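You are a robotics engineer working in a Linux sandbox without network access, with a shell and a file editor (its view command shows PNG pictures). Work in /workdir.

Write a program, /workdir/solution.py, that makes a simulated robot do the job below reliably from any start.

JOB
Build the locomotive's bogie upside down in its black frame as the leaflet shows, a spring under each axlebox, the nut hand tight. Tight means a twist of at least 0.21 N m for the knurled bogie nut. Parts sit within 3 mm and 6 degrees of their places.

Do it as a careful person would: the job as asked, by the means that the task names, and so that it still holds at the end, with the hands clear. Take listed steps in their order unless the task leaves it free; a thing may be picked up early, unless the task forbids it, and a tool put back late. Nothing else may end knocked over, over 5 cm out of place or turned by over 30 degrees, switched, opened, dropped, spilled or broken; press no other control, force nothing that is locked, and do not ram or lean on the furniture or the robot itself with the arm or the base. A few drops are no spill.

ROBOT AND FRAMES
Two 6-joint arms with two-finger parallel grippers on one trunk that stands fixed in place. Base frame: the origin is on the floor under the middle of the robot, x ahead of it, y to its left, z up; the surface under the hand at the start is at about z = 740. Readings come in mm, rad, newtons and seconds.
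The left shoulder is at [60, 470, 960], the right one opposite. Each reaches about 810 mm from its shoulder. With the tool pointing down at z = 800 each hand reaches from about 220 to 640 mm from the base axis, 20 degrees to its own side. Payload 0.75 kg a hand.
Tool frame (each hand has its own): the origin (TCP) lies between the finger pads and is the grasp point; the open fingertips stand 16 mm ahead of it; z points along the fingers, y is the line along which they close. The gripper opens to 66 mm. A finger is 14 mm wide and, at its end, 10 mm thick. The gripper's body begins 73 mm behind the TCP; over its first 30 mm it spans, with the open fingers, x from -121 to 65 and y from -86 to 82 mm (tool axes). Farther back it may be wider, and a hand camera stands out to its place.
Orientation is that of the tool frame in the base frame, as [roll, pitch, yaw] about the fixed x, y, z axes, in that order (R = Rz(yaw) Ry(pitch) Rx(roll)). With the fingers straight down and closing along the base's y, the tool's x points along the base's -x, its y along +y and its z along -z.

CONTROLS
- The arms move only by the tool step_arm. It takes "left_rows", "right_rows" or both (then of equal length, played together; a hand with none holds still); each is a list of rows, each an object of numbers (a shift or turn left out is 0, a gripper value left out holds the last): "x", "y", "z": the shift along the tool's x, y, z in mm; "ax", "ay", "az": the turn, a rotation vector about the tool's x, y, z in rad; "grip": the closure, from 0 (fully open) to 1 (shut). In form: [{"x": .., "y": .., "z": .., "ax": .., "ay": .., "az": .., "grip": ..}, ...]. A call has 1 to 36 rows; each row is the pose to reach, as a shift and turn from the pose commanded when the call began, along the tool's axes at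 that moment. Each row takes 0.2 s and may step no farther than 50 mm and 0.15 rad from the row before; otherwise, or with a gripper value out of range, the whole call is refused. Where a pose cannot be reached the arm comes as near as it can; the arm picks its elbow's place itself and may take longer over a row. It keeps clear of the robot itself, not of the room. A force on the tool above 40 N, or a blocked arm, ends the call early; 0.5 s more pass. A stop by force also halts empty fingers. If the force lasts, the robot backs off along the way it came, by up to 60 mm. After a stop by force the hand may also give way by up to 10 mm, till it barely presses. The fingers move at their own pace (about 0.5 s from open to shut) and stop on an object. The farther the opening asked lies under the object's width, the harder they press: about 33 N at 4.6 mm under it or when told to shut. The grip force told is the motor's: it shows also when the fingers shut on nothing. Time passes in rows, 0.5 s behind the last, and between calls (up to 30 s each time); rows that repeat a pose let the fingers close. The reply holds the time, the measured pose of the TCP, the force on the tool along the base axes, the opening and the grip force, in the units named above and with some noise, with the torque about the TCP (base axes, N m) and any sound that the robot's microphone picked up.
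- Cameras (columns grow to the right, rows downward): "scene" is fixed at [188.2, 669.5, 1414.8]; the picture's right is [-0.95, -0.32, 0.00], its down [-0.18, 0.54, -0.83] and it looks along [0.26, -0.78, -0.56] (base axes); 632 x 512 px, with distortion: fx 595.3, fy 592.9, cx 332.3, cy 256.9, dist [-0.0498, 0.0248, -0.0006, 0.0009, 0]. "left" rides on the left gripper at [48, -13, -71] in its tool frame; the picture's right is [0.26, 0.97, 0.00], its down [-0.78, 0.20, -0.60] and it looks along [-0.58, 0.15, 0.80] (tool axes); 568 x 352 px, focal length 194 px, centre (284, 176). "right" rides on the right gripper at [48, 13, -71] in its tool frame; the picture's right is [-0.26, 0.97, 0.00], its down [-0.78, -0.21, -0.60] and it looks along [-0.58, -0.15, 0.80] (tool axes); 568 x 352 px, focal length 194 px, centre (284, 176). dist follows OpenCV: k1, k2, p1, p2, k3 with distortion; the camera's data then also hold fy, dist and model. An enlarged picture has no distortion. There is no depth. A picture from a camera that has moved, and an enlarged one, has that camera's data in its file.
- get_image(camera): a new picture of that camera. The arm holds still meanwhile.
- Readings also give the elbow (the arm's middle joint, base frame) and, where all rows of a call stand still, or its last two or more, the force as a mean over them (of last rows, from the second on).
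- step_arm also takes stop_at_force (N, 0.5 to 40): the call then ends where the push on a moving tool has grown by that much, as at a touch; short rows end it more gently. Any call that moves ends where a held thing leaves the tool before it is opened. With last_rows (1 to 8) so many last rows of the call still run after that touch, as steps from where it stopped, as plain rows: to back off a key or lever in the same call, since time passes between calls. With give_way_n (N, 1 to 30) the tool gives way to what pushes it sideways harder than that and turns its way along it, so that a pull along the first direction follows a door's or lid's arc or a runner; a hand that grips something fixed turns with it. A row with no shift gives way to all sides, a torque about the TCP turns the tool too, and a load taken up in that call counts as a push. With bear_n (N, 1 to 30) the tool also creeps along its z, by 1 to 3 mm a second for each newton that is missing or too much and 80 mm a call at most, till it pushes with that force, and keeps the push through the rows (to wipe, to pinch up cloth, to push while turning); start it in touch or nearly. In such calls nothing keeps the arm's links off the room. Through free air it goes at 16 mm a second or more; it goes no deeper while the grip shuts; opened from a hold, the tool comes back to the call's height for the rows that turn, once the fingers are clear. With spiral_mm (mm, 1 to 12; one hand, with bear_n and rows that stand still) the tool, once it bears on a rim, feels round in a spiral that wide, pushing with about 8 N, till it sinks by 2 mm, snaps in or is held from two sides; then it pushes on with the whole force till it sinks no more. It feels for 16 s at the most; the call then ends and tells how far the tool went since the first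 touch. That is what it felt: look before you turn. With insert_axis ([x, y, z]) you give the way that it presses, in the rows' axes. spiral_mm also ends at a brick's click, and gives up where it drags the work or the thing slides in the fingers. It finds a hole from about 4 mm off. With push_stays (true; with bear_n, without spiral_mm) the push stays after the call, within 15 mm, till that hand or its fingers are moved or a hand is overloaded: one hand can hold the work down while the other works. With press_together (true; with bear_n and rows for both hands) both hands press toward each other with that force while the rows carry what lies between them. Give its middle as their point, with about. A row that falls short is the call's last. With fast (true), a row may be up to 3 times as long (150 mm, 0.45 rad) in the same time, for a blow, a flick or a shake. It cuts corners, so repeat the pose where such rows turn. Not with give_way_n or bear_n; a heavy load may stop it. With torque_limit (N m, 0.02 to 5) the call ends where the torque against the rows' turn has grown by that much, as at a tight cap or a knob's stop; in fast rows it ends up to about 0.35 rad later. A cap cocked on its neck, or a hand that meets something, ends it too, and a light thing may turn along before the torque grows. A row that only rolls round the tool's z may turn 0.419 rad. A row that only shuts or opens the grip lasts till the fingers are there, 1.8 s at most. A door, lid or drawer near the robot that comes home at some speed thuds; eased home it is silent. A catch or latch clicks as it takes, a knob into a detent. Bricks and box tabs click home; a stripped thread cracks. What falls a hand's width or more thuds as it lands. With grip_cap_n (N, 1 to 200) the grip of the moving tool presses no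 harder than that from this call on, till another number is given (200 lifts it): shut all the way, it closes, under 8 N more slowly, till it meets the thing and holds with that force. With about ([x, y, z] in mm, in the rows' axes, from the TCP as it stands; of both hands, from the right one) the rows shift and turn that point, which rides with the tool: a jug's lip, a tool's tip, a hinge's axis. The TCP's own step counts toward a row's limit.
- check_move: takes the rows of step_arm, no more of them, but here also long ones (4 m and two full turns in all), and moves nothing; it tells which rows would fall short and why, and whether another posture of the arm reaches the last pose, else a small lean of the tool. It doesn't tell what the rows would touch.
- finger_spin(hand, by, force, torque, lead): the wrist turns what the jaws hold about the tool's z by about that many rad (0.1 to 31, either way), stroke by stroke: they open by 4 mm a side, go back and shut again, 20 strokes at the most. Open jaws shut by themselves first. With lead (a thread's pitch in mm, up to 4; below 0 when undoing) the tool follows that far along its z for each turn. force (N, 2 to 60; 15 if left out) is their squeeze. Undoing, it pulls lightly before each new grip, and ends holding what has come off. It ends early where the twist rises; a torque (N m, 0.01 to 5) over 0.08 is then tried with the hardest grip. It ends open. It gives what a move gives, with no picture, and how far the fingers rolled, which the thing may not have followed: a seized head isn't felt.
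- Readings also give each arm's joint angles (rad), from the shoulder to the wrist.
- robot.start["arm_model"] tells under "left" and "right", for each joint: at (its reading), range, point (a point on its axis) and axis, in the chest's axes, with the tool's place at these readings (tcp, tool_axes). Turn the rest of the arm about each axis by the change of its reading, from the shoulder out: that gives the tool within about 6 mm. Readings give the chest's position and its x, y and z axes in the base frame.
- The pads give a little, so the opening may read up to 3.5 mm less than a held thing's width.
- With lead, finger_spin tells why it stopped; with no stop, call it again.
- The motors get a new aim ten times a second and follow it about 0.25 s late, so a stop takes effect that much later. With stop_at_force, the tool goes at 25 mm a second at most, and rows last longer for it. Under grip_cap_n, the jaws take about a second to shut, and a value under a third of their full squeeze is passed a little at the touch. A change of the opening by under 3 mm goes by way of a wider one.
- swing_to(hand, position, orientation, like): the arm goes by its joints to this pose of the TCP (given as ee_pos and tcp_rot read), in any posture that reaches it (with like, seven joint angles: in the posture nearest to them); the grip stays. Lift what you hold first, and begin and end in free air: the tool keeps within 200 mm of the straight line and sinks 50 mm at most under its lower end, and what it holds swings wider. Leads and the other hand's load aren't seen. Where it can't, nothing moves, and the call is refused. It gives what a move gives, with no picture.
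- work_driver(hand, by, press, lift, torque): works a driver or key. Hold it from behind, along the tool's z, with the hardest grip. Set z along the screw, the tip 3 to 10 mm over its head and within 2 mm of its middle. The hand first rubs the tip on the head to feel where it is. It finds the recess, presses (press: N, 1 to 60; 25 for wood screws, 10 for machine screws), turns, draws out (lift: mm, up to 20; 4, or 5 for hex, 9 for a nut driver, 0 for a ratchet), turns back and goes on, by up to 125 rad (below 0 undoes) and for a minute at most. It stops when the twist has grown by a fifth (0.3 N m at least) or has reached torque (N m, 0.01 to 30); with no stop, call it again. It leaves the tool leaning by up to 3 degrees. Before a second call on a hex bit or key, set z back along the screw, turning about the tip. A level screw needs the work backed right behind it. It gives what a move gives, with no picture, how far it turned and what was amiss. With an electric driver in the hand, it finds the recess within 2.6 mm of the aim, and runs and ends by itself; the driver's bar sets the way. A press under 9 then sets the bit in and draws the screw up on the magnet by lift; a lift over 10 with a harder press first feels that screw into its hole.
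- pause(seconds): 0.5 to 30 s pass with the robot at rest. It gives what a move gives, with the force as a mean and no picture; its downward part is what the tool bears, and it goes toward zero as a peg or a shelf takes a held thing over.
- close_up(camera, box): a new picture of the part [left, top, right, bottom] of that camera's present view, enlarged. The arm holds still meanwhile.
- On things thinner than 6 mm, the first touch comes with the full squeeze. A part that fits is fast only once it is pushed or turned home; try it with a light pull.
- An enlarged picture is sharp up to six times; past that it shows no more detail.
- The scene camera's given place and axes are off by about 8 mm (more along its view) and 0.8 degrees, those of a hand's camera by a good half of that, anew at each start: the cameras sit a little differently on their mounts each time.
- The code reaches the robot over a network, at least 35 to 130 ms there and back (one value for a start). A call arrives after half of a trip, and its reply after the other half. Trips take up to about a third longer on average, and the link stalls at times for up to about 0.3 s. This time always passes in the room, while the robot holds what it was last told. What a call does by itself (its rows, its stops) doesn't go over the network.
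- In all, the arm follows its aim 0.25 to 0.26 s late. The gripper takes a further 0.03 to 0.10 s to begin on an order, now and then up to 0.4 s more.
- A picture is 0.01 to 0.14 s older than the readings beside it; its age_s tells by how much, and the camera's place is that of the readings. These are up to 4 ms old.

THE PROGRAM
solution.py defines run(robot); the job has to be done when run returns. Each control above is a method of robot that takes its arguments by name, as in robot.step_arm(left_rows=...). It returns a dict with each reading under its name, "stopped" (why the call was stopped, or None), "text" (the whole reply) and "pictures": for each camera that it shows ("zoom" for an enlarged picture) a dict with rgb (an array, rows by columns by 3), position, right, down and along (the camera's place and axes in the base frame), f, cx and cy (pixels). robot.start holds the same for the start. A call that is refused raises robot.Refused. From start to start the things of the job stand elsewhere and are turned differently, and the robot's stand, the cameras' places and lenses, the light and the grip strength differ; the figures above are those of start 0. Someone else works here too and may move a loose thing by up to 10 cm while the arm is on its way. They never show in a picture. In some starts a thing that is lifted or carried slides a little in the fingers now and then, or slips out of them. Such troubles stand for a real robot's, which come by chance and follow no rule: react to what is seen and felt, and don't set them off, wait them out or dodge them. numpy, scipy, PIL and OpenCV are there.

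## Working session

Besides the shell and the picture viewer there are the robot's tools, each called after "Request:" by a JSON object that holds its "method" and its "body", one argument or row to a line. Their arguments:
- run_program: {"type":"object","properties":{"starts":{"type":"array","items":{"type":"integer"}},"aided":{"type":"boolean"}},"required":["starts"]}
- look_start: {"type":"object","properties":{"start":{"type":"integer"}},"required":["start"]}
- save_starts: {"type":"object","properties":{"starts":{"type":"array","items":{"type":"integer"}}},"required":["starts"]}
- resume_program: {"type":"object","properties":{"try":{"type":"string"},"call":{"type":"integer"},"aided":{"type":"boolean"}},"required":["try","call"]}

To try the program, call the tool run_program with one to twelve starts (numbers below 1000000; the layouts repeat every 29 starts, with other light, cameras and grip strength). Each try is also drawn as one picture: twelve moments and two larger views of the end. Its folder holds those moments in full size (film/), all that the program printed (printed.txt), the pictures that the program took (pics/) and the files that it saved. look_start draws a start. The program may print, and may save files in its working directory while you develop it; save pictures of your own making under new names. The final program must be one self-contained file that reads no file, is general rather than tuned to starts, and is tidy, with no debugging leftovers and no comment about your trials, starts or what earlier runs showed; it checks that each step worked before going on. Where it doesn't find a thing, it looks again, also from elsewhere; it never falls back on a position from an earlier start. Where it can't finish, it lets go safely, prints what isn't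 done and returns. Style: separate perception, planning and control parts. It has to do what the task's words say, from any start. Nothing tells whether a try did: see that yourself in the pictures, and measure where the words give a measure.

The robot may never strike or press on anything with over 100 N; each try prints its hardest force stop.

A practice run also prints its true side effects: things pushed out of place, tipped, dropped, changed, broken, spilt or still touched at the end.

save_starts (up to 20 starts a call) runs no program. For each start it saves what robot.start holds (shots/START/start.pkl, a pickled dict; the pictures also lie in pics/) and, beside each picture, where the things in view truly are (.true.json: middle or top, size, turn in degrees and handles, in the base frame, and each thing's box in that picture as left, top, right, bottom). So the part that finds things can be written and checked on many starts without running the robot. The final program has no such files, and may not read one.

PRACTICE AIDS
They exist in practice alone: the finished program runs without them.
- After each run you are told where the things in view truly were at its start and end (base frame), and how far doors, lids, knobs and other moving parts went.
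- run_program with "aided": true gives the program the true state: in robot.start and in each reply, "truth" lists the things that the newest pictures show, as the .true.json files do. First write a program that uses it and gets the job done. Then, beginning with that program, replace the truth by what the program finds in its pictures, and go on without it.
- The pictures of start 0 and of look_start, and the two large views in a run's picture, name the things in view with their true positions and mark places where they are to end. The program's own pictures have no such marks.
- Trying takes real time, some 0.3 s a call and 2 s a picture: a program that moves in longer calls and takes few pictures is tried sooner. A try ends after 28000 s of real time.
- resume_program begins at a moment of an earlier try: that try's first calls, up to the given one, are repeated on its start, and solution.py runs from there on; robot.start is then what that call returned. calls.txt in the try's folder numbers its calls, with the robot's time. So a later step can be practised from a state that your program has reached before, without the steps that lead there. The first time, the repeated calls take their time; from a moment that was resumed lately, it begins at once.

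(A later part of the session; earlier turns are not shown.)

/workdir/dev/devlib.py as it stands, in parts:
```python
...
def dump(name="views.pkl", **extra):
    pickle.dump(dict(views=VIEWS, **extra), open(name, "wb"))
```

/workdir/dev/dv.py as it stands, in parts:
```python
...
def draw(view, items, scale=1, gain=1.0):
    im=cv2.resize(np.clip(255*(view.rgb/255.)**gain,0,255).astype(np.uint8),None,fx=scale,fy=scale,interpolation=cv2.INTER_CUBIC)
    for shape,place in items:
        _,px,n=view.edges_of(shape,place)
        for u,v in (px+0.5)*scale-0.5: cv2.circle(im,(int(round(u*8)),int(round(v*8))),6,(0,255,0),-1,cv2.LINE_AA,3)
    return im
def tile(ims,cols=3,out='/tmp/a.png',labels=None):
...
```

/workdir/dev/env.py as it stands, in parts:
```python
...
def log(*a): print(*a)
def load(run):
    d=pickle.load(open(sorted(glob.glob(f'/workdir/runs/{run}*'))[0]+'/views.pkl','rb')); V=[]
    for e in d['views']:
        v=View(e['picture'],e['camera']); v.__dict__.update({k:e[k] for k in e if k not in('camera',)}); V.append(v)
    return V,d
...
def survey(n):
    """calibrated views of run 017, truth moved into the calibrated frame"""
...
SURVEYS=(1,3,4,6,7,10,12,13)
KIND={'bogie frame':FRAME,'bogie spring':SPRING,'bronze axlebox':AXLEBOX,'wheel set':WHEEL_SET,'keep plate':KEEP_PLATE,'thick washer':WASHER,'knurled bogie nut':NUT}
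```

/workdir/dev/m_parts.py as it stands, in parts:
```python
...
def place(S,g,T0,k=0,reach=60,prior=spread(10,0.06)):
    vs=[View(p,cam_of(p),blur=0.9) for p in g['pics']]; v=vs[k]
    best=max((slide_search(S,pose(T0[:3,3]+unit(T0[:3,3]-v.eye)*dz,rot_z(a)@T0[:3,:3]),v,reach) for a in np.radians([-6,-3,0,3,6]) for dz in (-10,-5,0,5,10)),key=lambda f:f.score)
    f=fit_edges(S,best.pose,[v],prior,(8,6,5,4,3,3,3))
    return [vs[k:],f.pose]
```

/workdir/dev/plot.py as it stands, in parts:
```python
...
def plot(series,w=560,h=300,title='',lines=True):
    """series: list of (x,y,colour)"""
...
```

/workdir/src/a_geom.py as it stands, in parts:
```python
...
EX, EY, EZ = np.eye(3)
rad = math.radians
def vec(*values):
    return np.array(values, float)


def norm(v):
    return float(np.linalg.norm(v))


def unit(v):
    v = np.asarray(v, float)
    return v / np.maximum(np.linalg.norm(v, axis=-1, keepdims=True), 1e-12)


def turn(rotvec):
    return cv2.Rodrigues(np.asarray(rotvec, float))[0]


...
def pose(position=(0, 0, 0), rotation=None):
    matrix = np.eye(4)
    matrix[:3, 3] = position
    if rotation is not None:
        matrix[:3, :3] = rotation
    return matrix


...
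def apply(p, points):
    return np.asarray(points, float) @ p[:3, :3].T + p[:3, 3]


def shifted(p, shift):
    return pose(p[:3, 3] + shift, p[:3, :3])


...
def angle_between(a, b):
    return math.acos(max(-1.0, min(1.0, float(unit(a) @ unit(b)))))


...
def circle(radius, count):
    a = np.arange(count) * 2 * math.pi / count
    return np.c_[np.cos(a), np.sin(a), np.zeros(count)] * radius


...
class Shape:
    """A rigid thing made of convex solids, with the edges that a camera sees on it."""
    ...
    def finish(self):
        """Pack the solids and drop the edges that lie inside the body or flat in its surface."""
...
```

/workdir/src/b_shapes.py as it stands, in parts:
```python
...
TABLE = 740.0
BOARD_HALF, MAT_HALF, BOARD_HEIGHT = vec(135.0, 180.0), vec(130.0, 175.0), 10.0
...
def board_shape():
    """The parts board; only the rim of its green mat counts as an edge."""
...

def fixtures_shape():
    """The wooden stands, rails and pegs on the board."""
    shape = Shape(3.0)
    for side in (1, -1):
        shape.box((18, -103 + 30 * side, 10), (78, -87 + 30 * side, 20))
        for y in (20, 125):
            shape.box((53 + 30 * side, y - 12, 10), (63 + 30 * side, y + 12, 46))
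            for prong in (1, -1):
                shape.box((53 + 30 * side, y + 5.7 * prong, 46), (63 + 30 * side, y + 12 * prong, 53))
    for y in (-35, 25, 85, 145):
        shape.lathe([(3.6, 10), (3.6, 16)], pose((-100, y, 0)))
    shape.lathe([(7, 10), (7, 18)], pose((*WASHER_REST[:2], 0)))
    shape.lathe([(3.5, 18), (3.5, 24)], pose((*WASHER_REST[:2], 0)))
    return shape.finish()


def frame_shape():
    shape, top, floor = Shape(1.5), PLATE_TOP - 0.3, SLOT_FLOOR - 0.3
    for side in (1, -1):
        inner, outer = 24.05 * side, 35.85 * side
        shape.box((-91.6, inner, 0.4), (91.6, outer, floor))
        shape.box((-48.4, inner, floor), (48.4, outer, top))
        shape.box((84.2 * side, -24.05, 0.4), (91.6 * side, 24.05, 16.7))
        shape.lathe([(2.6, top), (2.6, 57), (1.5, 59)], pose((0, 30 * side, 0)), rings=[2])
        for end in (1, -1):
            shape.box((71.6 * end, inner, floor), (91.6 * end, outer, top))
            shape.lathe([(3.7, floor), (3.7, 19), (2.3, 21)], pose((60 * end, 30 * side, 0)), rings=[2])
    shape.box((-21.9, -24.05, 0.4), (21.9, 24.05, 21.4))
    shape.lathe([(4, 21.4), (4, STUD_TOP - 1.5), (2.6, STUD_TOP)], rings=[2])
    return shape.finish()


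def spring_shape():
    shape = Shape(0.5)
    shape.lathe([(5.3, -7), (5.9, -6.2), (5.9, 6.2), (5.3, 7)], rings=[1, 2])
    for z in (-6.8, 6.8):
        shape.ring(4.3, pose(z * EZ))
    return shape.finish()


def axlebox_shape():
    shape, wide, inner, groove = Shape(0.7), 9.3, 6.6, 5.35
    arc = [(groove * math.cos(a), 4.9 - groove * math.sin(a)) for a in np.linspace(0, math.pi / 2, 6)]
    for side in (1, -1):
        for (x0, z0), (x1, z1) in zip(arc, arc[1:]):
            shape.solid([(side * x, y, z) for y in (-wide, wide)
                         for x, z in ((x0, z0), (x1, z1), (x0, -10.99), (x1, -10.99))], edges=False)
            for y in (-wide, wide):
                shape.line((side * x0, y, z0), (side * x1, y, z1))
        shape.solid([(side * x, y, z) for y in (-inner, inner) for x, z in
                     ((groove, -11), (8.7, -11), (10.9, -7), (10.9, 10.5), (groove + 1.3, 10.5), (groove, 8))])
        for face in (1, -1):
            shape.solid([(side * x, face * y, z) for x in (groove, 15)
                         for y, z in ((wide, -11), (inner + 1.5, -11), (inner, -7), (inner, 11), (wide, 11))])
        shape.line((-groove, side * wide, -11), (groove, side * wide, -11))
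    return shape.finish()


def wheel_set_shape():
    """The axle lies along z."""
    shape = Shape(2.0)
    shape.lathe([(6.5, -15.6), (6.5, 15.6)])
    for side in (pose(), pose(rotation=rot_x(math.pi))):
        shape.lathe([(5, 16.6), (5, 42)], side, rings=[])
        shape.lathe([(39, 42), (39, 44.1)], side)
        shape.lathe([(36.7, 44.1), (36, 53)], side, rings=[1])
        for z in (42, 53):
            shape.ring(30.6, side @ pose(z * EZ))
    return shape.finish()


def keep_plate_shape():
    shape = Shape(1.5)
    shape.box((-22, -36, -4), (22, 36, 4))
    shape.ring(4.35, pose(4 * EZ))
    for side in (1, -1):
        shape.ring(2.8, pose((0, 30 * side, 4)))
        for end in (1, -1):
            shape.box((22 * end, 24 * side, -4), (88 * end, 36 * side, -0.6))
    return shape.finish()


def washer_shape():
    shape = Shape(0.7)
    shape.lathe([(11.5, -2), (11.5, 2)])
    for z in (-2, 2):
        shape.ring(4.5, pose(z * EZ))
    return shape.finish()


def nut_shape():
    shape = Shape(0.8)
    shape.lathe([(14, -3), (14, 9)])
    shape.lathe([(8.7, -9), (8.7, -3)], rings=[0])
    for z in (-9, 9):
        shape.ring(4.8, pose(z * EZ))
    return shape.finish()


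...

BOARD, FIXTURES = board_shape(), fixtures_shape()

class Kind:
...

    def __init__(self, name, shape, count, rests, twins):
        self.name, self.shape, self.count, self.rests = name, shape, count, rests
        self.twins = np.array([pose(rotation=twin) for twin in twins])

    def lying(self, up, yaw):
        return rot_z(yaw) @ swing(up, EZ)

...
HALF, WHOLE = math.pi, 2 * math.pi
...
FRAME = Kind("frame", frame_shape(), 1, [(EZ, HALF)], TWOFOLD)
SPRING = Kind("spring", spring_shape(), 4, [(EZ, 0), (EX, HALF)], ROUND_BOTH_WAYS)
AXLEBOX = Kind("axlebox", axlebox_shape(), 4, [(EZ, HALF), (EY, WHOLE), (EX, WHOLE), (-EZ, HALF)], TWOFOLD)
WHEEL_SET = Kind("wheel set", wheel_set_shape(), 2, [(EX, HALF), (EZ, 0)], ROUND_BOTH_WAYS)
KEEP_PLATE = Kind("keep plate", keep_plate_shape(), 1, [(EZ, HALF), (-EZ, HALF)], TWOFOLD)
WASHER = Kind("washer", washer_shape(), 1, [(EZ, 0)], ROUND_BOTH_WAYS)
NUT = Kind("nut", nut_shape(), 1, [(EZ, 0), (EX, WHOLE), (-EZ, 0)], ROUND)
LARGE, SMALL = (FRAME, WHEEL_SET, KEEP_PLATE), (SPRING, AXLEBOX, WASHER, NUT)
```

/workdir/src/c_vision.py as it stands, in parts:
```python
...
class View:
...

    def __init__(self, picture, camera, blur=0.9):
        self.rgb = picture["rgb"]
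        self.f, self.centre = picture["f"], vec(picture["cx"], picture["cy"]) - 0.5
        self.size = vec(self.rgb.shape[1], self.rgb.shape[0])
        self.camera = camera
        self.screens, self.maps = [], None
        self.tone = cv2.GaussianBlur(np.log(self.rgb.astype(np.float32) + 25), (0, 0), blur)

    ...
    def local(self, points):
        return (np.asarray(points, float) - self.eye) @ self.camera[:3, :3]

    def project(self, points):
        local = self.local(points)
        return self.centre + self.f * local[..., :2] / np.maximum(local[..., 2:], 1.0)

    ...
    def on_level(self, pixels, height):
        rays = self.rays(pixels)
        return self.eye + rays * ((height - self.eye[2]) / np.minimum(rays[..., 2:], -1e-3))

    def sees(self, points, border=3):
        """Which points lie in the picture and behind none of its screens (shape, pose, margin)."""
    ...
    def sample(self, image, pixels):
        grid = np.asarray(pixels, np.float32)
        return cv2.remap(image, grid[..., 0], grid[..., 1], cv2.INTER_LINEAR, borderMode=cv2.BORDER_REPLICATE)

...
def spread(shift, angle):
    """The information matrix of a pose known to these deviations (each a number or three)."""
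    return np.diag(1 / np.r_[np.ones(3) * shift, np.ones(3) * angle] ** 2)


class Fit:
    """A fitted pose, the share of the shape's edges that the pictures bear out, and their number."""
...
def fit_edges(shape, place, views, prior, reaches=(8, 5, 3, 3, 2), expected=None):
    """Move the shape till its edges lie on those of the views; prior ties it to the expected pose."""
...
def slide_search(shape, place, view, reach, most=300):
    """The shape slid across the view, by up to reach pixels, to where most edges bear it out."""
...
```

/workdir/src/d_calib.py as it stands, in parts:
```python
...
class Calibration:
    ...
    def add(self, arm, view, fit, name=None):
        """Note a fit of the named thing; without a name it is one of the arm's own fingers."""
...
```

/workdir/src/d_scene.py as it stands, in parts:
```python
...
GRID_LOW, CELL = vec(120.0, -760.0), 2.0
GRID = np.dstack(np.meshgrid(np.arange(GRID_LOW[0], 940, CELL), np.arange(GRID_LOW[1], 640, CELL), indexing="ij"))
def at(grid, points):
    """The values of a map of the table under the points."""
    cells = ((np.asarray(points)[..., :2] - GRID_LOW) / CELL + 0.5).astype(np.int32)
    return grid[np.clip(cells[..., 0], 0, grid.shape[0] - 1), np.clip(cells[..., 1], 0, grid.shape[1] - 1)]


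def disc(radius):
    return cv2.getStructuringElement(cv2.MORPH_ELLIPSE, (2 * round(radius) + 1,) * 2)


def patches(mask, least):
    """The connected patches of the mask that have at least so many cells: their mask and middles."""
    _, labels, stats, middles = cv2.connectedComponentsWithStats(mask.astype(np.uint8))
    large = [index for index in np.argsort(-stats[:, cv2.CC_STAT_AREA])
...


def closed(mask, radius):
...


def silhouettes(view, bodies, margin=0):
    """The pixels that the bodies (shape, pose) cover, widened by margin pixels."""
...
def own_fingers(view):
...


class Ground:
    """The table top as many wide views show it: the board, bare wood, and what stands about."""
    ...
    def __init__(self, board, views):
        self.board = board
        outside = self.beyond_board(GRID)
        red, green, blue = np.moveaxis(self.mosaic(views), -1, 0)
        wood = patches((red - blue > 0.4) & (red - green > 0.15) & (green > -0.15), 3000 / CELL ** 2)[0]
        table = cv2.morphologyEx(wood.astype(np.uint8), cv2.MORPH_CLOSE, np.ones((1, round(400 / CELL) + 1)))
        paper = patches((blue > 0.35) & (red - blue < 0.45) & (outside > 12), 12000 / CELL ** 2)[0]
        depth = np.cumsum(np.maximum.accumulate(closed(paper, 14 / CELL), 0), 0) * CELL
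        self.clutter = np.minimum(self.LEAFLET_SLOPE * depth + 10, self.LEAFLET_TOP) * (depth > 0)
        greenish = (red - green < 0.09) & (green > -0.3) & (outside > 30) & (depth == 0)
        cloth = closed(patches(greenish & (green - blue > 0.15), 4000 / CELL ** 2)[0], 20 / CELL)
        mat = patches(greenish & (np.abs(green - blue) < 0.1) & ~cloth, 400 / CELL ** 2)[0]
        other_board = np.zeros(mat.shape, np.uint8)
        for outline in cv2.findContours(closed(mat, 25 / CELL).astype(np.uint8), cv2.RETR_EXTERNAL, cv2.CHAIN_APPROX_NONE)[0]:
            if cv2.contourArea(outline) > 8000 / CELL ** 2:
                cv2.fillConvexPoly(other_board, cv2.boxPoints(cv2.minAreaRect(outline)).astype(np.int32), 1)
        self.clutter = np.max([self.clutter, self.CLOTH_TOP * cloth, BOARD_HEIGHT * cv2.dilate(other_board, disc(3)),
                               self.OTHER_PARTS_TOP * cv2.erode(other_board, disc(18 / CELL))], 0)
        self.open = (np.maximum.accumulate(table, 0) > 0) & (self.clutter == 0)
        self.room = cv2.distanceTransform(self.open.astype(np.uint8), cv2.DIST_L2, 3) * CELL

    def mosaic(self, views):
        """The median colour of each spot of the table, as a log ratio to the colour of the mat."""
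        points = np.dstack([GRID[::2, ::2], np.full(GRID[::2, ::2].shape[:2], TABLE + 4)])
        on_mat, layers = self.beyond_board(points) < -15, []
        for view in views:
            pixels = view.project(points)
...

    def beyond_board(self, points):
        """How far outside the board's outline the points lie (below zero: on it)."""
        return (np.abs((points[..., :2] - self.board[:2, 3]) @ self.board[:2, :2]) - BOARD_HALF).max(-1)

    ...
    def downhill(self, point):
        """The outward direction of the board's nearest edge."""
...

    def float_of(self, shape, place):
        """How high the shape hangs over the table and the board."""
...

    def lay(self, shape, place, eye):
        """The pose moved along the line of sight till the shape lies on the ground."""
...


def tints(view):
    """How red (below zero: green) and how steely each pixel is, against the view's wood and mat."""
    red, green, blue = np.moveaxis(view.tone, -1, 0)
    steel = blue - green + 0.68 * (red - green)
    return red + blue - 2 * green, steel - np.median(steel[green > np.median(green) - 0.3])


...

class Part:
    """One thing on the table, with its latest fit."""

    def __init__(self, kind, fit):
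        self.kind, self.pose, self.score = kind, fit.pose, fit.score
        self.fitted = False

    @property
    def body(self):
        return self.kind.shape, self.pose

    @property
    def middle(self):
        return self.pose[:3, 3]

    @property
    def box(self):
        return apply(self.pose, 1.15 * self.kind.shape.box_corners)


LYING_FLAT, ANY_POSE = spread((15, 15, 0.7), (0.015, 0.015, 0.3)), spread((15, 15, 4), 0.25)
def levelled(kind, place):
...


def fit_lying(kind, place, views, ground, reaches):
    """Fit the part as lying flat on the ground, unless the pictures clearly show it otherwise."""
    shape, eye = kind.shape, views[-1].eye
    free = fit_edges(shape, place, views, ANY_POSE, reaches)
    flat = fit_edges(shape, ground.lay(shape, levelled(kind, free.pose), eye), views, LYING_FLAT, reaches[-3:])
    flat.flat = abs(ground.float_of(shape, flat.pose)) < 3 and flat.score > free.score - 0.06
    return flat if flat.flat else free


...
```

View /tmp/a.png

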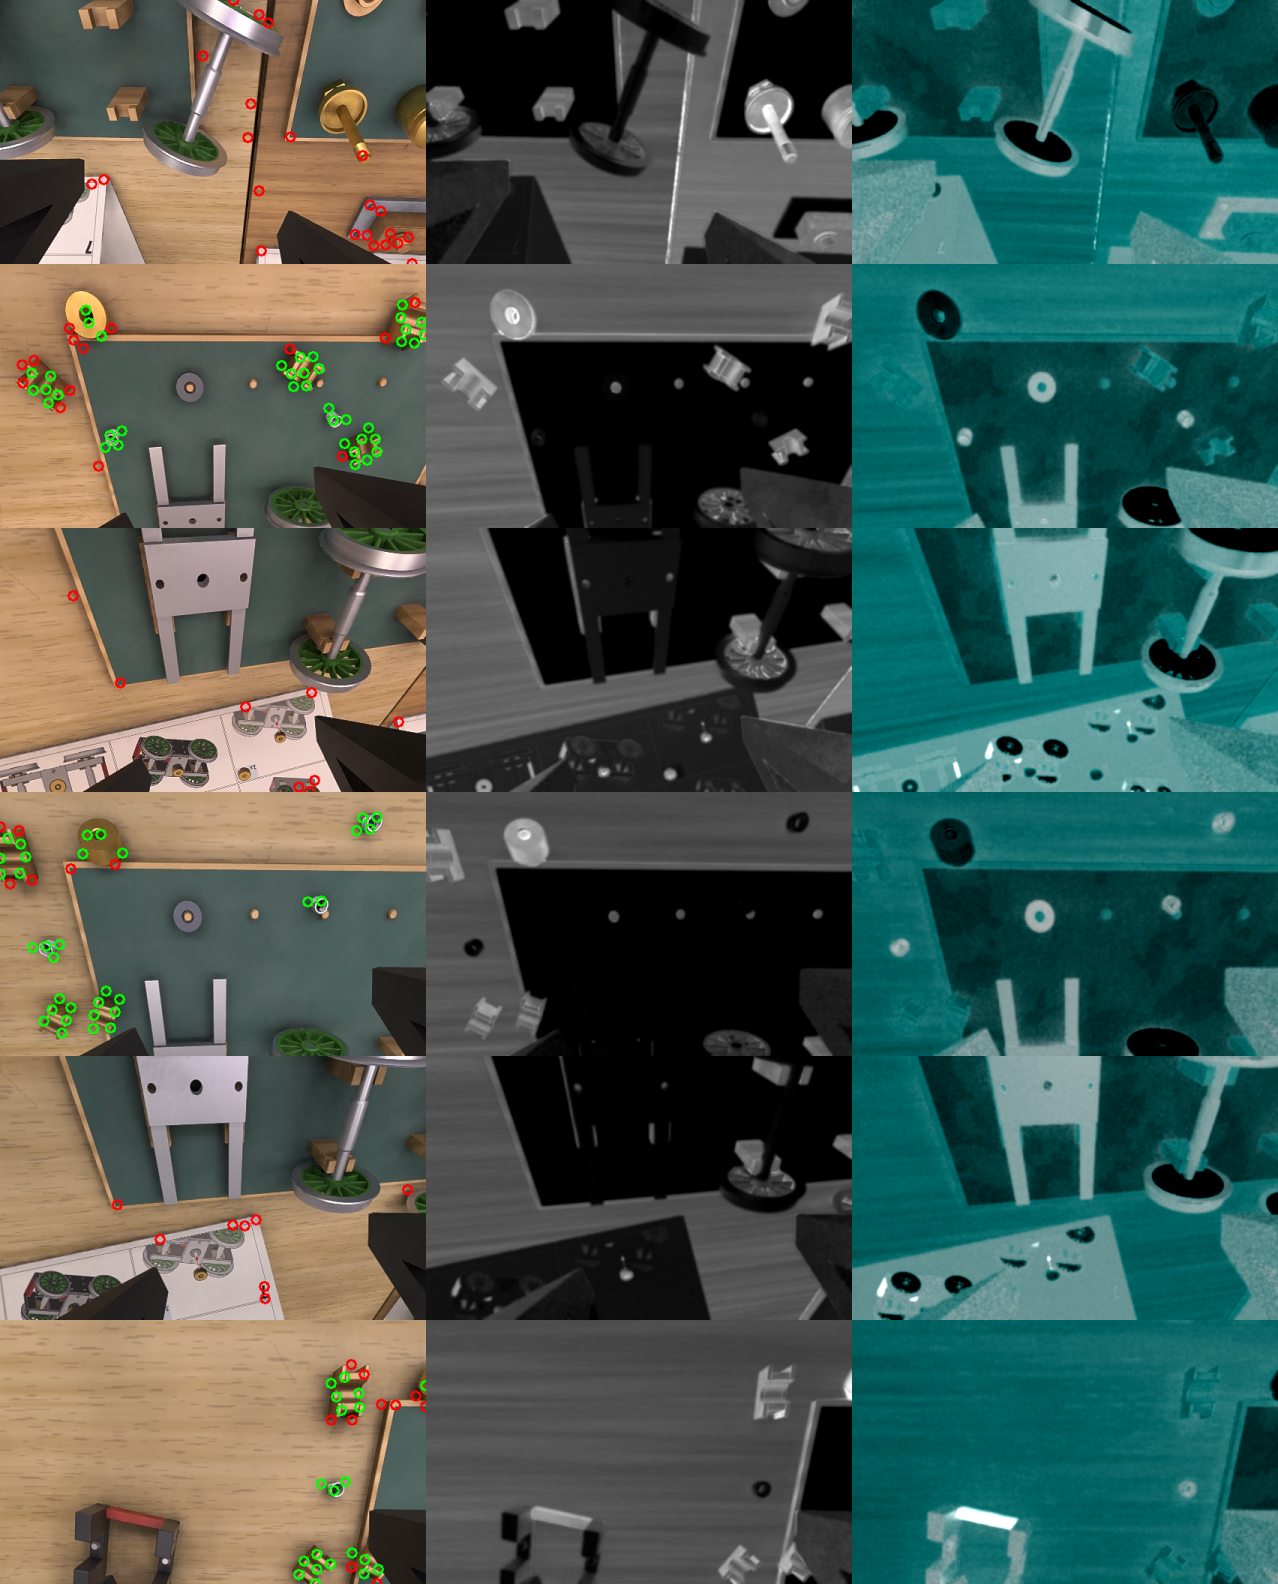

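```bash
cd /workdir && cat > /tmp/t8.py <<'E'
exec(open('/workdir/dev/env.py').read())
def chroma(v):
    L=np.log(cv2.GaussianBlur(v.rgb.astype(np.float32),(0,0),1.2)+4); return np.dstack([L[...,0]-L[...,1],L[...,1]-L[...,2]])
P={}; rng=np.random.default_rng(0)
for n in SURVEYS:
    V,B,T,A=survey(n); G=Ground(B,[v for v in V if v.f<200 and v.tag=='cal']); ref={}
    for side in('left','right'):
        M=[];W=[]
        for v in V:
            if v.side!=side or v.f>200: continue
            c=chroma(v); pts=np.dstack([GRID,np.full(GRID.shape[:2],745)])[::6,::6].reshape(-1,3); pts=pts[v.sees(pts)]; o=G.beyond_board(pts)
            s=v.sample(c,v.project(pts)[None])[0]; m=o<-15; w=(o>15)&(o<60)&at(G.open,pts)
            if m.sum()>100: M.append(np.median(s[m],0))
            if w.sum()>100: W.append(np.median(s[w],0))
        ref[side]=np.median(M,0),np.median(W,0); print(n,side,'mat',ref[side][0],np.std(M,0),'wood-mat',ref[side][1]-ref[side][0],np.std(W,0))
    for v in V:
        c=chroma(v)-ref[v.side][1]
        if isinstance(v.tag,dict) and v.sees(v.tag['p'][None],40)[0]:
            r={'bogie spring':4.5,'bronze axlebox':8,'knurled bogie nut':9,'thick washer':9}[v.tag['name']]
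            px=v.project(v.tag['p']+rng.uniform(-r,r,(25,3))*.8); P.setdefault(v.tag['name'],[]).append(v.sample(c,px[None])[0])
        if v.tag=='tile':
            px=rng.uniform((0,0),(568,200),(60,2)); g=v.on_level(px,745); o=G.beyond_board(g)
            P.setdefault('ground',[]).append(v.sample(c,px[None])[0][at(G.open,g)&(np.abs(o)>12)&(o<80)&(g[:,1]<B[1,3]+220)])
col={'ground':(0,160,0),'bogie spring':(0,0,255),'bronze axlebox':(255,0,0),'knurled bogie nut':(200,160,0),'thick washer':(0,200,200)}
im=plot([(np.vstack(P[k])[:,0].clip(-.6,.5),np.vstack(P[k])[:,1].clip(-.7,1.4),col[k]) for k in ('bronze axlebox','knurled bogie nut','bogie spring','thick washer','ground')],800,600,'r-g (x), g-b (y) rel. wood',False); tile([im])
E
python3 /tmp/t8.py
```

```text
1 left mat [-0.23  0.01] [0.01 0.  ] wood-mat [0.38 0.24] [0.   0.01]
1 right mat [-0.2   0.02] [0.01 0.  ] wood-mat [0.38 0.24] [0.   0.01]
3 left mat [-0.22  0.01] [0.01 0.  ] wood-mat [0.37 0.23] [0.01 0.01]
3 right mat [-0.21  0.05] [0.02 0.  ] wood-mat [0.37 0.23] [0.   0.01]
4 left mat [-0.24  0.01] [0.02 0.  ] wood-mat [0.38 0.23] [0. 0.]
4 right mat [-0.3  -0.04] [0.01 0.  ] wood-mat [0.38 0.23] [0.   0.01]
6 left mat [-0.23  0.04] [0.01 0.  ] wood-mat [0.37 0.22] [0.   0.01]
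6 right mat [-0.23  0.03] [0.02 0.  ] wood-mat [0.38 0.22] [0.   0.01]
7 left mat [-0.19  0.05] [0.01 0.  ] wood-mat [0.38 0.23] [0.   0.01]
7 right mat [-0.22  0.04] [0.01 0.  ] wood-mat [0.38 0.23] [0.   0.01]
10 left mat [-0.18  0.03] [0.01 0.  ] wood-mat [0.37 0.24] [0.   0.01]
10 right mat [-0.19  0.03] [0.01 0.  ] wood-mat [0.37 0.23] [0.   0.01]
12 left mat [-0.23 -0.  ] [0.01 0.  ] wood-mat [0.38 0.24] [0.   0.01]
12 right mat [-0.26  0.01] [0.01 0.  ] wood-mat [0.39 0.23] [0.   0.01]
13 left mat [-0.16  0.05] [0.01 0.  ] wood-mat [0.37 0.23] [0.   0.01]
13 right mat [-0.11  0.07] [0.01 0.  ] wood-mat [0.37 0.24] [0.   0.01]
```

View /tmp/a.png

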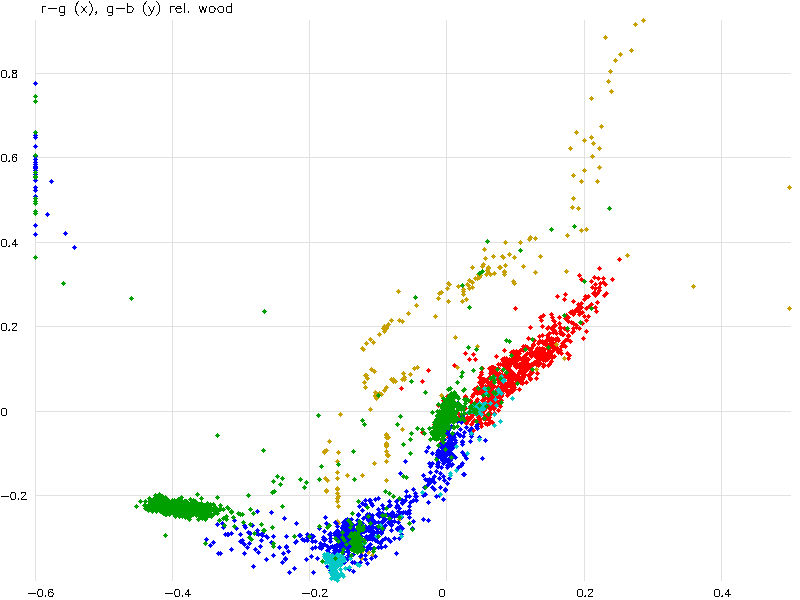

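```bash
cd /workdir && python3 - <<'E'
s=open('/workdir/src/c_vision.py').read()
old=s[s.index("    def __init__(self, picture, camera, blur=0.9):"):s.index("    @property\n    def eye")]
new='''    def __init__(self, picture, camera):
        self.f, self.centre = picture["f"], vec(picture["cx"], picture["cy"]) - 0.5
        self.camera, self.screens = camera, []
        self.show(picture["rgb"])

    def show(self, rgb):
        self.rgb, self.size, self.maps = rgb, vec(rgb.shape[1], rgb.shape[0]), None
        self.tone = cv2.GaussianBlur(np.log(rgb.astype(np.float32) + 25), (0, 0), 0.9)

    def showing(self, image, blur):
        """The same view with the edges of another, single-channel image."""
        view = copy.copy(self)
        view.tone, view.maps = cv2.GaussianBlur(np.dstack([image] * 3).astype(np.float32), (0, 0), blur), None
        return view

    def cut(self, point, half, grain):
        """The part of the view within half (mm) of the point, at no less than grain (mm) a pixel."""
        scale = self.scale_at(point)
        low = np.clip(self.project(point) - half * scale, 0, self.size - 24).astype(int)
        high = np.clip(self.project(point) + half * scale, low + 24, self.size).astype(int)
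        factor = min(1.0, 1 / (grain * scale))
        view = copy.copy(self)
        view.show(cv2.resize(self.rgb[low[1]:high[1], low[0]:high[0]], None, fx=factor, fy=factor, interpolation=cv2.INTER_AREA))
        view.f, view.centre = self.f * factor, (self.centre - low + 0.5) * factor - 0.5
        return view

    def screened(self, bodies):
        """The same view, knowing that these bodies (shape, pose) hide what lies behind them."""
        view = copy.copy(self)
        view.screens = self.screens + [(shape, place, -0.3) for shape, place in bodies]
        return view

    def scale_at(self, point):
        return self.f / max(self.local(point)[2], 20.0)

    def chroma(self):
        """Each pixel's log ratios of red to green and of green to blue."""
        return -np.diff(np.log(cv2.GaussianBlur(self.rgb.astype(np.float32), (0, 0), 1.1) + 4), axis=2)

'''
s=s.replace(old,new); open('/workdir/src/c_vision.py','w').write(s)

s=open('/workdir/src/b_shapes.py').read()
s=s.replace("def __init__(self, name, shape, count, rests, twins):\n        self.name, self.shape, self.count, self.rests = name, shape, count, rests","def __init__(self, name, shape, material, count, rests, twins):\n        self.name, self.shape, self.material, self.count, self.rests = name, shape, material, count, rests")
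for a,m in (("frame_shape()","red"),("spring_shape()","steel"),("axlebox_shape()","bronze"),("wheel_set_shape()","green"),("keep_plate_shape()","steel"),("washer_shape()","steel"),("nut_shape()","brass")):
    s=s.replace('", '+a+', ','", '+a+', "%s", '%m)
s=s.replace("def fixtures_shape():",'''def rim_shape():
    """The board's wooden border."""
    shape = Shape(50.0)
    for side in (vec(1, 1, 1), vec(-1, -1, 1)):
        shape.box(side * (MAT_HALF[0], -BOARD_HALF[1], 0), side * (*BOARD_HALF, BOARD_HEIGHT))
        shape.box(side * (-BOARD_HALF[0], MAT_HALF[1], 0), side * (*BOARD_HALF, BOARD_HEIGHT))
    return shape.finish()


def fixtures_shape():''').replace("BOARD, FIXTURES = board_shape(), fixtures_shape()","BOARD, RIM, FIXTURES = board_shape(), rim_shape(), fixtures_shape()")
open('/workdir/src/b_shapes.py','w').write(s)

s=open('/workdir/src/d_scene.py').read()
s=s.replace('''        self.room = cv2.distanceTransform(self.open.astype(np.uint8), cv2.DIST_L2, 3) * CELL
''','''        self.room = cv2.distanceTransform(self.open.astype(np.uint8), cv2.DIST_L2, 3) * CELL
        bare = GRID[wood & (outside > 10) & (outside < 50)][::20]
        bare = np.c_[bare, np.full(len(bare), TABLE)]
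        self.wood = {side: np.median(np.vstack([view.sample(view.chroma(), view.project(bare)[None])[0][view.sees(bare)]
                                                for view in views if view.side == side]), 0)
                     for side in {view.side for view in views}}
''')
s=s[:s.index("def tints(view):")]+s[s.index("class Part:"):s.index("def fit_lying")]
s=s.replace('''    def beyond_board(self, points):''','''    def pixels_of(self, material, view):
        """Which pixels show the material, by their colour against that of the table."""
        red, yellow = np.moveaxis(view.chroma() - self.wood[view.side], -1, 0)
        return {"steel": (yellow < -0.16) & (red > -0.28) & (red < 0.1) & (view.rgb[..., 1] > 55),
                "bronze": (red > 0.035) & (np.abs(yellow - red) < 0.15),
                "brass": (yellow - red > 0.12) & (red > -0.2) & (yellow > 0) | (view.rgb[..., :2].min(2) > 248),
                "red": red - yellow > 0.55,
                "green": (yellow - red > 0.7) & (red < -0.4)}[material]

    def beyond_board(self, points):''')
s+='''def fit_lying(kind, place, views, ground, reaches=(4, 3, 3, 2, 2)):
    """Fit the part as lying flat on the ground, unless the pictures clearly show it otherwise."""
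    shape, eye = kind.shape, views[-1].eye
    free = fit_edges(shape, place, views, ANY_POSE, reaches)
    flat = fit_edges(shape, ground.lay(shape, levelled(kind, free.pose), eye), views, LYING_FLAT, reaches[-3:])
    flat.flat = abs(ground.float_of(shape, flat.pose)) < 3 and flat.score > free.score - 0.05
    return flat if flat.flat else free


def best_slides(shape, guesses, view, reach, count):
    """The guesses that the view bears out best, when each may be off by reach (mm)."""
    pixels = reach * view.scale_at(guesses[0][:3, 3])
    slid = [slide_search(shape, guess, view, pixels, 120) for guess in guesses]
    usual = np.percentile([fit.count for fit in slid], 80) + 1
    return sorted(slid, key=lambda fit: -fit.score * min(1.0, fit.count / usual) ** 0.5)[:count]


def find_large(kind, view, ground, explained):
    """Fits of a frame, wheel set or keep plate at the unexplained patches of its colour."""
    least, height, anchors, score, count = {FRAME: (90, 18, (0 * EX, 88 * EX, -88 * EX), 0.62, 900),
                                            WHEEL_SET: (45, 45, (47 * EZ, -47 * EZ), 0.5, 550),
                                            KEEP_PLATE: (600, 22, (0 * EX,), 0.68, 700)}[kind]
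    axes = [kind.lying(kind.rests[0][0], yaw) for yaw in np.arange(0, HALF, rad(9))]
    for pixel in patches(closed(ground.pixels_of(kind.material, view) & ~explained, 1), least)[1][:8]:
        spot = view.on_level(pixel, TABLE + height)
        if at(ground.open, spot) and norm(spot - view.eye) < 520 and ground.beyond_board(spot) < 420:
            slid = best_slides(kind.shape, [pose(spot - a @ anchor, a) for a in axes for anchor in anchors], view, 25, 2)
            fit = max((fit_lying(kind, ground.lay(kind.shape, s.pose, view.eye), [view], ground) for s in slid),
                      key=lambda fit: fit.score)
            if fit.score > score and fit.count > count:
                yield fit


def spots_of(kind, view, ground, explained):
    """Places on the table where the view shows about a part's worth of the kind's material."""
    scale = view.scale_at(view.on_level(view.size / 2, TABLE))
    mask = ground.pixels_of(kind.material, view) & ~explained
    size = 0.42 * kind.shape.radius
    density, spots = cv2.GaussianBlur(mask.astype(np.float32), (0, 0), size * scale), []
    while density.max() > 0.3:
        v, u = np.unravel_index(density.argmax(), density.shape)
        cv2.circle(density, (int(u), int(v)), round(3 * size * scale), 0, -1)
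        spot = view.on_level(vec(u, v), TABLE + 14)
        if at(ground.open, spot) and ground.beyond_board(spot) < 380:
            spots.append(spot)
    return spots


def overlap(kind, place, view, mask, explained):
    """How well the part's outline and the pixels of its material agree, from 0 to 1."""
    inside = silhouettes(view, [(kind.shape, place)])
    scale = view.scale_at(place[:3, 3])
    around = cv2.dilate(inside.astype(np.uint8), disc(4 * scale)) > cv2.dilate(inside.astype(np.uint8), disc(0.6 * scale))
    shown = inside & (mask | ~explained)
    return float((mask & inside).sum() / (shown.sum() + (around & mask & ~explained).sum() + 0.2 * (inside & ~shown).sum() + 1))


def recognise(kind, view, spot, ground, bodies):
    """The likeliest pose of a small part near the spot; its score weighs edges and colour."""
    size = kind.shape.radius
    view = view.screened([body for body in bodies if body[0] is not RIM])
    coarse, fine = view.cut(spot, 2 * size + 8, size / 36), view.cut(spot, 2 * size + 8, size / 64)
    explained = silhouettes(fine, bodies + own_fingers(view), 1)
    mask = closed(ground.pixels_of(kind.material, fine), 0.8 * fine.scale_at(spot))
    hinge = np.cross(EZ, ground.downhill(spot))
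    rounds = [(kind.rests[:1], (0,)), (kind.rests[1:], (0,))]
    if abs(ground.beyond_board(spot)) < size + 10:
        rounds.insert(1, (kind.rests[:1], (0.3, 0.55, 0.8)))
    best = Fit(pose(spot), 0.0, 0)
    for rests, tilts in rounds:
        guesses = [ground.lay(kind.shape, pose(spot, turn(tilt * hinge) @ kind.lying(up, yaw)), view.eye)
                   for tilt in tilts for up, span in rests for yaw in np.arange(0, span + 0.01, rad(12.5))]
        for slid in best_slides(kind.shape, guesses, coarse, 0.6 * size + 3, 3) if guesses else ():
            start = fit_edges(kind.shape, ground.lay(kind.shape, slid.pose, view.eye), [coarse], ANY_POSE, (4, 3)).pose
            fit = fit_lying(kind, start, [fine], ground)
            fit.parts = fit.score, overlap(kind, fit.pose, fine, mask, explained)  # DEV
            fit.score = math.sqrt(fit.score * overlap(kind, fit.pose, fine, mask, explained))
            best = max(best, fit, key=lambda fit: fit.score + 0.02 * fit.flat)
        if best.flat and best.score > 0.85:
            break
    return best
'''
open('/workdir/src/d_scene.py','w').write(s)
E
cat > /tmp/t5.py <<'E'
exec(open('/workdir/dev/env.py').read())
import sys
res=[]
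for n in map(int,sys.argv[1:]):
    V,B,T,A=survey(n); G=Ground(B,[v for v in V if v.f<200 and v.tag=='cal']); t0=time.time(); parts=[]
    for v in [v for v in V if v.f<200][::-1]:
        for kind in LARGE:
            if sum(p.kind is kind for p in parts)<kind.count:
                for f in find_large(kind,v,G,silhouettes(v,own_fingers(v)+[p.body for p in parts],4)):
                    if all(norm(p.middle-f.pose[:3,3])>40 for p in parts): parts.append(Part(kind,f))
    print(n,'%.1fs'%(time.time()-t0),[(p.kind.name[0],round(p.score,2),int(min([(norm(t['p']-p.middle-(39*EZ if p.kind is FRAME else 0))) for t in T if KIND.get(t['name']) is p.kind]+[999]))) for p in parts])
    t0=time.time(); k=0; bodies=[p.body for p in parts]+[(FIXTURES,B),(RIM,B)]; found=set()
    for iv,v in enumerate(V):
        if v.tag=='tile':
            ex=silhouettes(v,bodies+own_fingers(v),2*v.scale_at(v.on_level(v.size/2,TABLE)))
            for kind in SMALL:
                for spot in spots_of(kind,v,G,ex):
                    tt=min(T,key=lambda t:norm(t['p']-spot)); k+=1
                    if norm(tt['p']-spot)<22 and KIND.get(tt['name']) is kind: found.add(id(tt)); continue
                    f=recognise(kind,v,spot,G,bodies); res.append((kind.name,False,f,v.cut(spot,30,0.1),n,0))
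        if isinstance(v.tag,dict) and v.sees(v.tag['p'][None],10)[0]:
            kind=KIND[v.tag['name']]; f=recognise(kind,v,v.tag['p']+np.random.default_rng(iv).uniform(-1,1,3)*[4,4,0],G,bodies)
            res.append((kind.name,True,f,v.cut(v.tag['p'],1.6*kind.shape.radius,0.1),n,(norm(f.pose[:3,3]-v.tag['p']),v.tag['tilt'],np.degrees(angle_between(f.pose[:3,2],EZ)))))
    print('  ',k,'spots %.1fs'%(time.time()-t0),'missed',[(t['name'],t['centre']) for t in T if KIND.get(t['name']) in SMALL and id(t) not in found])
for r in res: r[3].screens=[]
pickle.dump(res,open('/tmp/res%s.pkl'%sys.argv[1],'wb'))
E
cat > /tmp/t6.py <<'E'
exec(open('/workdir/dev/env.py').read())
R=pickle.load(open('/tmp/res1.pkl','rb'))+pickle.load(open('/tmp/res7.pkl','rb')); ims=[]; lab=[]
for k in SMALL:
    g=sorted([r for r in R if r[0]==k.name and r[1]],key=lambda r:r[2].score); b=sorted([r for r in R if r[0]==k.name and not r[1]],key=lambda r:-r[2].score)
    print(k.name,'good',' '.join('%.2f:%.0f%s'%(r[2].score,r[5][0],'' if abs(min(r[5][2],180-r[5][2])-r[5][1])<6 else '(t%d/%d)'%r[5][1:]) for r in g)); print('   bad',len(b),' '.join('%.2f'%r[2].score for r in b[:12]))
    for r in g[:{SPRING:8,AXLEBOX:12}.get(k,3)]+b[:3]:
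        ims.append(cv2.resize(draw(r[3],[(k.shape,r[2].pose)],1),(170,170),interpolation=cv2.INTER_AREA)); lab.append('%s%d %.2f %.2f'%('T' if r[1] else 'F',r[4],*getattr(r[2],'parts',(0,0))))
tile(ims,9,labels=lab)
E
export OMP_NUM_THREADS=1; python3 /tmp/t5.py 1 3 4 6 > /tmp/o1 2>&1 & python3 /tmp/t5.py 7 10 12 13 > /tmp/o2 2>&1; wait; cat /tmp/o1 /tmp/o2; python3 /tmp/t6.py
```

```text
1 4.3s [('f', 0.74, 1), ('w', 0.64, 4), ('k', 0.85, 1), ('w', 0.65, 6)]
   194 spots 45.5s missed []
3 6.3s [('f', 0.78, 0), ('w', 0.62, 4), ('k', 0.86, 0), ('w', 0.56, 5)]
   163 spots 43.3s missed []
4 6.0s [('f', 0.78, 3), ('k', 0.85, 1), ('w', 0.64, 5), ('w', 0.66, 2)]
   168 spots 41.8s missed []
6 5.8s [('f', 0.77, 0), ('w', 0.57, 3), ('w', 0.63, 5), ('k', 0.86, 2)]
   168 spots 42.2s missed [('knurled bogie nut', [278.0, 21.0, 749.0])]
7 6.1s [('f', 0.71, 2), ('w', 0.6, 2), ('k', 0.76, 1), ('w', 0.55, 2)]
   175 spots 43.7s missed []
10 5.3s [('f', 0.78, 0), ('w', 0.61, 5), ('k', 0.86, 1), ('w', 0.51, 8)]
   207 spots 49.3s missed [('bronze axlebox', [467.0, -126.0, 761.0])]
12 6.2s [('f', 0.75, 0), ('w', 0.57, 5), ('k', 0.82, 1), ('w', 0.51, 6)]
   180 spots 41.8s missed [('bronze axlebox', [405.0, -128.0, 761.0])]
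13 5.3s [('f', 0.81, 4), ('w', 0.66, 3), ('k', 0.85, 1), ('w', 0.68, 6)]
   226 spots 51.0s missed []
spring good 0.00:3(t6/0) 0.53:11 0.55:0 0.58:2(t90/56) 0.61:7 0.62:12 0.65:3 0.65:2(t0/13) 0.66:12 0.67:18 0.69:11 0.69:20 0.69:7 0.71:1 0.72:5 0.72:15 0.73:16 0.73:6 0.75:3 0.77:8 0.77:2(t0/44) 0.78:1 0.80:11 0.81:8 0.81:16 0.84:4 0.85:5 0.85:17 0.85:9 0.90:14
   bad 551 0.84 0.80 0.79 0.79 0.78 0.77 0.77 0.76 0.76 0.75 0.73 0.73
axlebox good 0.56:1 0.60:1 0.62:0 0.63:1 0.65:1 0.67:1 0.68:1 0.69:3 0.71:1 0.73:1 0.73:1 0.74:1 0.74:1 0.74:1 0.74:4 0.75:4 0.75:3 0.76:3 0.76:3 0.77:3 0.77:1 0.77:2 0.77:1 0.78:3 0.79:1 0.79:1 0.81:2 0.83:2 0.85:8
   bad 362 0.77 0.66 0.65 0.65 0.64 0.63 0.63 0.63 0.62 0.62 0.62 0.62
washer good 0.87:8 0.93:6(t0/9) 0.93:5(t0/9) 0.93:7(t0/10) 0.94:7(t0/9) 0.94:7(t0/10) 0.94:7(t0/10) 0.94:7(t0/9)
   bad 377 0.71 0.69 0.68 0.67 0.66 0.65 0.64 0.64 0.63 0.61 0.61 0.61
nut good 0.27:13 0.75:6 0.85:4 0.88:11 0.89:12 0.90:12 0.91:12 0.93:7
   bad 6 0.64 0.55 0.39 0.36 0.35 0.34
```

View /tmp/a.png

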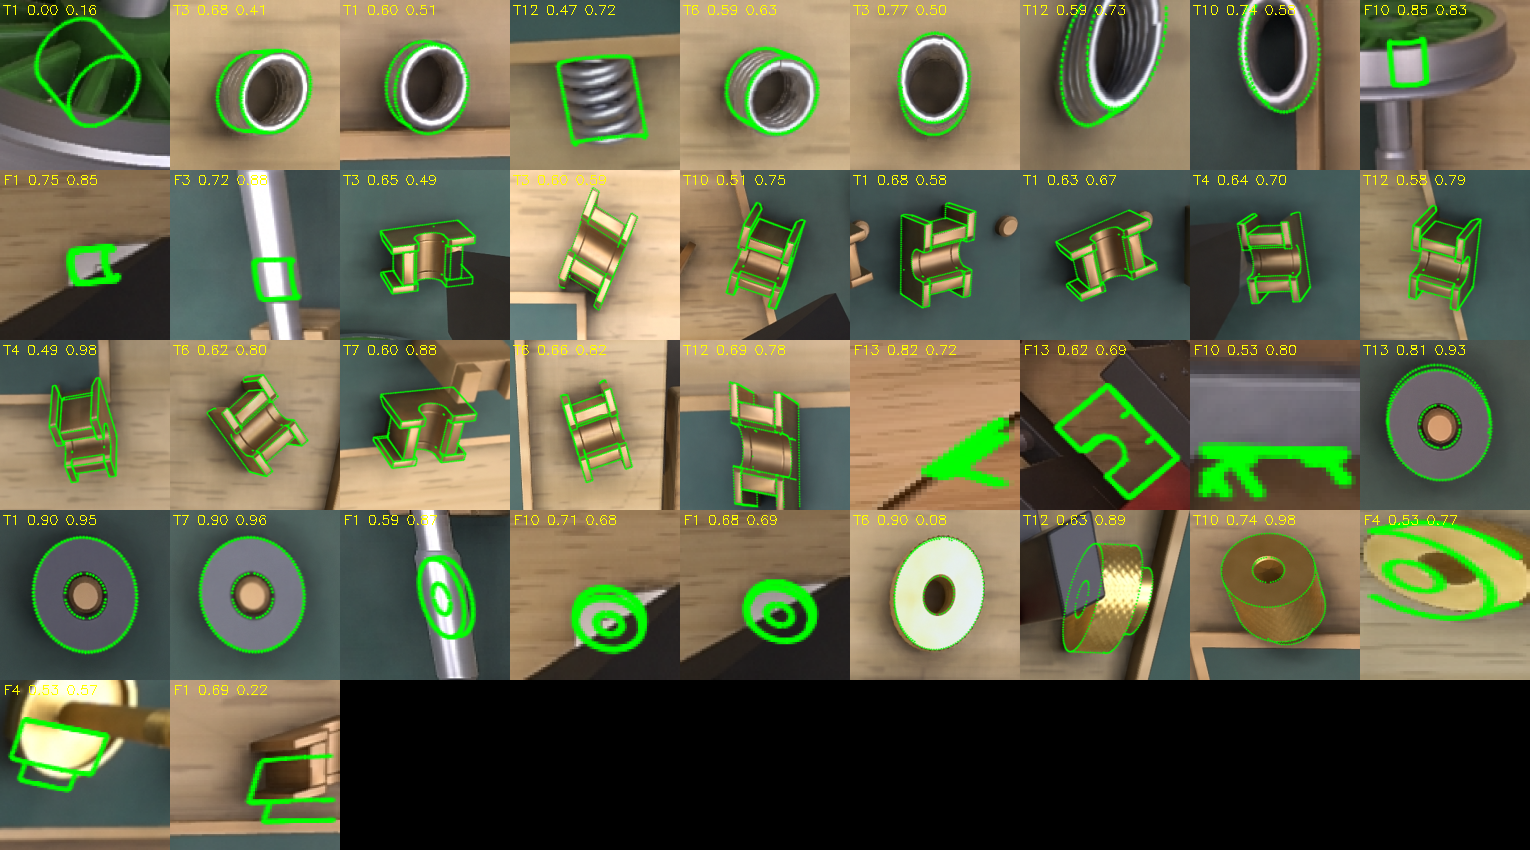

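```bash
cd /workdir && cat > /tmp/t9.py <<'E'
exec(open('/workdir/dev/env.py').read())
rows={}; ims=[]
for n in SURVEYS:
    V,B,T,A=survey(n)
    for v in V:
        if isinstance(v.tag,dict) and v.sees(v.tag['p'][None],45)[0] and v.tag['tilt']==0:
            k=KIND[v.tag['name']]
            if k not in(SPRING,NUT,WASHER): continue
            p=pose(v.tag['p']); c=v.cut(p[:3,3],2*k.shape.radius,0.1); p0=slide_search(k.shape,p,c,15).pose
            ray=unit(p0[:3,3]-v.eye); p0=shifted(p0,ray*(p[2,3]-p0[2,3])/ray[2])
            f=fit_edges(k.shape,p0,[c],spread((15,15,0.05),0.001),(5,4,3,3,3)); 
            # radial profile of edge strength around the top ring
            h={SPRING:6.2,NUT:9,WASHER:2}[k]; rs=np.arange(2.5,16,0.1); a=np.linspace(0,6.28,60)
            pts=apply(f.pose,np.dstack([np.outer(rs,np.cos(a)),np.outer(rs,np.sin(a)),np.full((len(rs),60),h)]))
            s=c.sample(c.tone,c.project(pts)); rows.setdefault(k.name,[]).append((np.median(np.linalg.norm(s[2:]-s[:-2],axis=2),1),np.median(s[1:-1,:,1],1)))
            if k is SPRING and len(ims)<12: ims.append(cv2.resize(draw(v.cut(p[:3,3],11,0.1),[(k.shape,f.pose)],4),(280,280),interpolation=cv2.INTER_AREA))
P=[plot([(rs[1:-1][:n],r[0][:n],(0,0,255)) for r in rows[k][:12]],560,280,k) for k,n in (('spring',50),('nut',135),('washer',110))]
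tile(ims,6,'/tmp/b.png'); tile(P,3); a=cv2.imread('/tmp/a.png'); b=cv2.imread('/tmp/b.png'); cv2.imwrite('/tmp/a.png',np.vstack([b,a]))
E
python3 /tmp/t9.py
```

```text
(no output)
```

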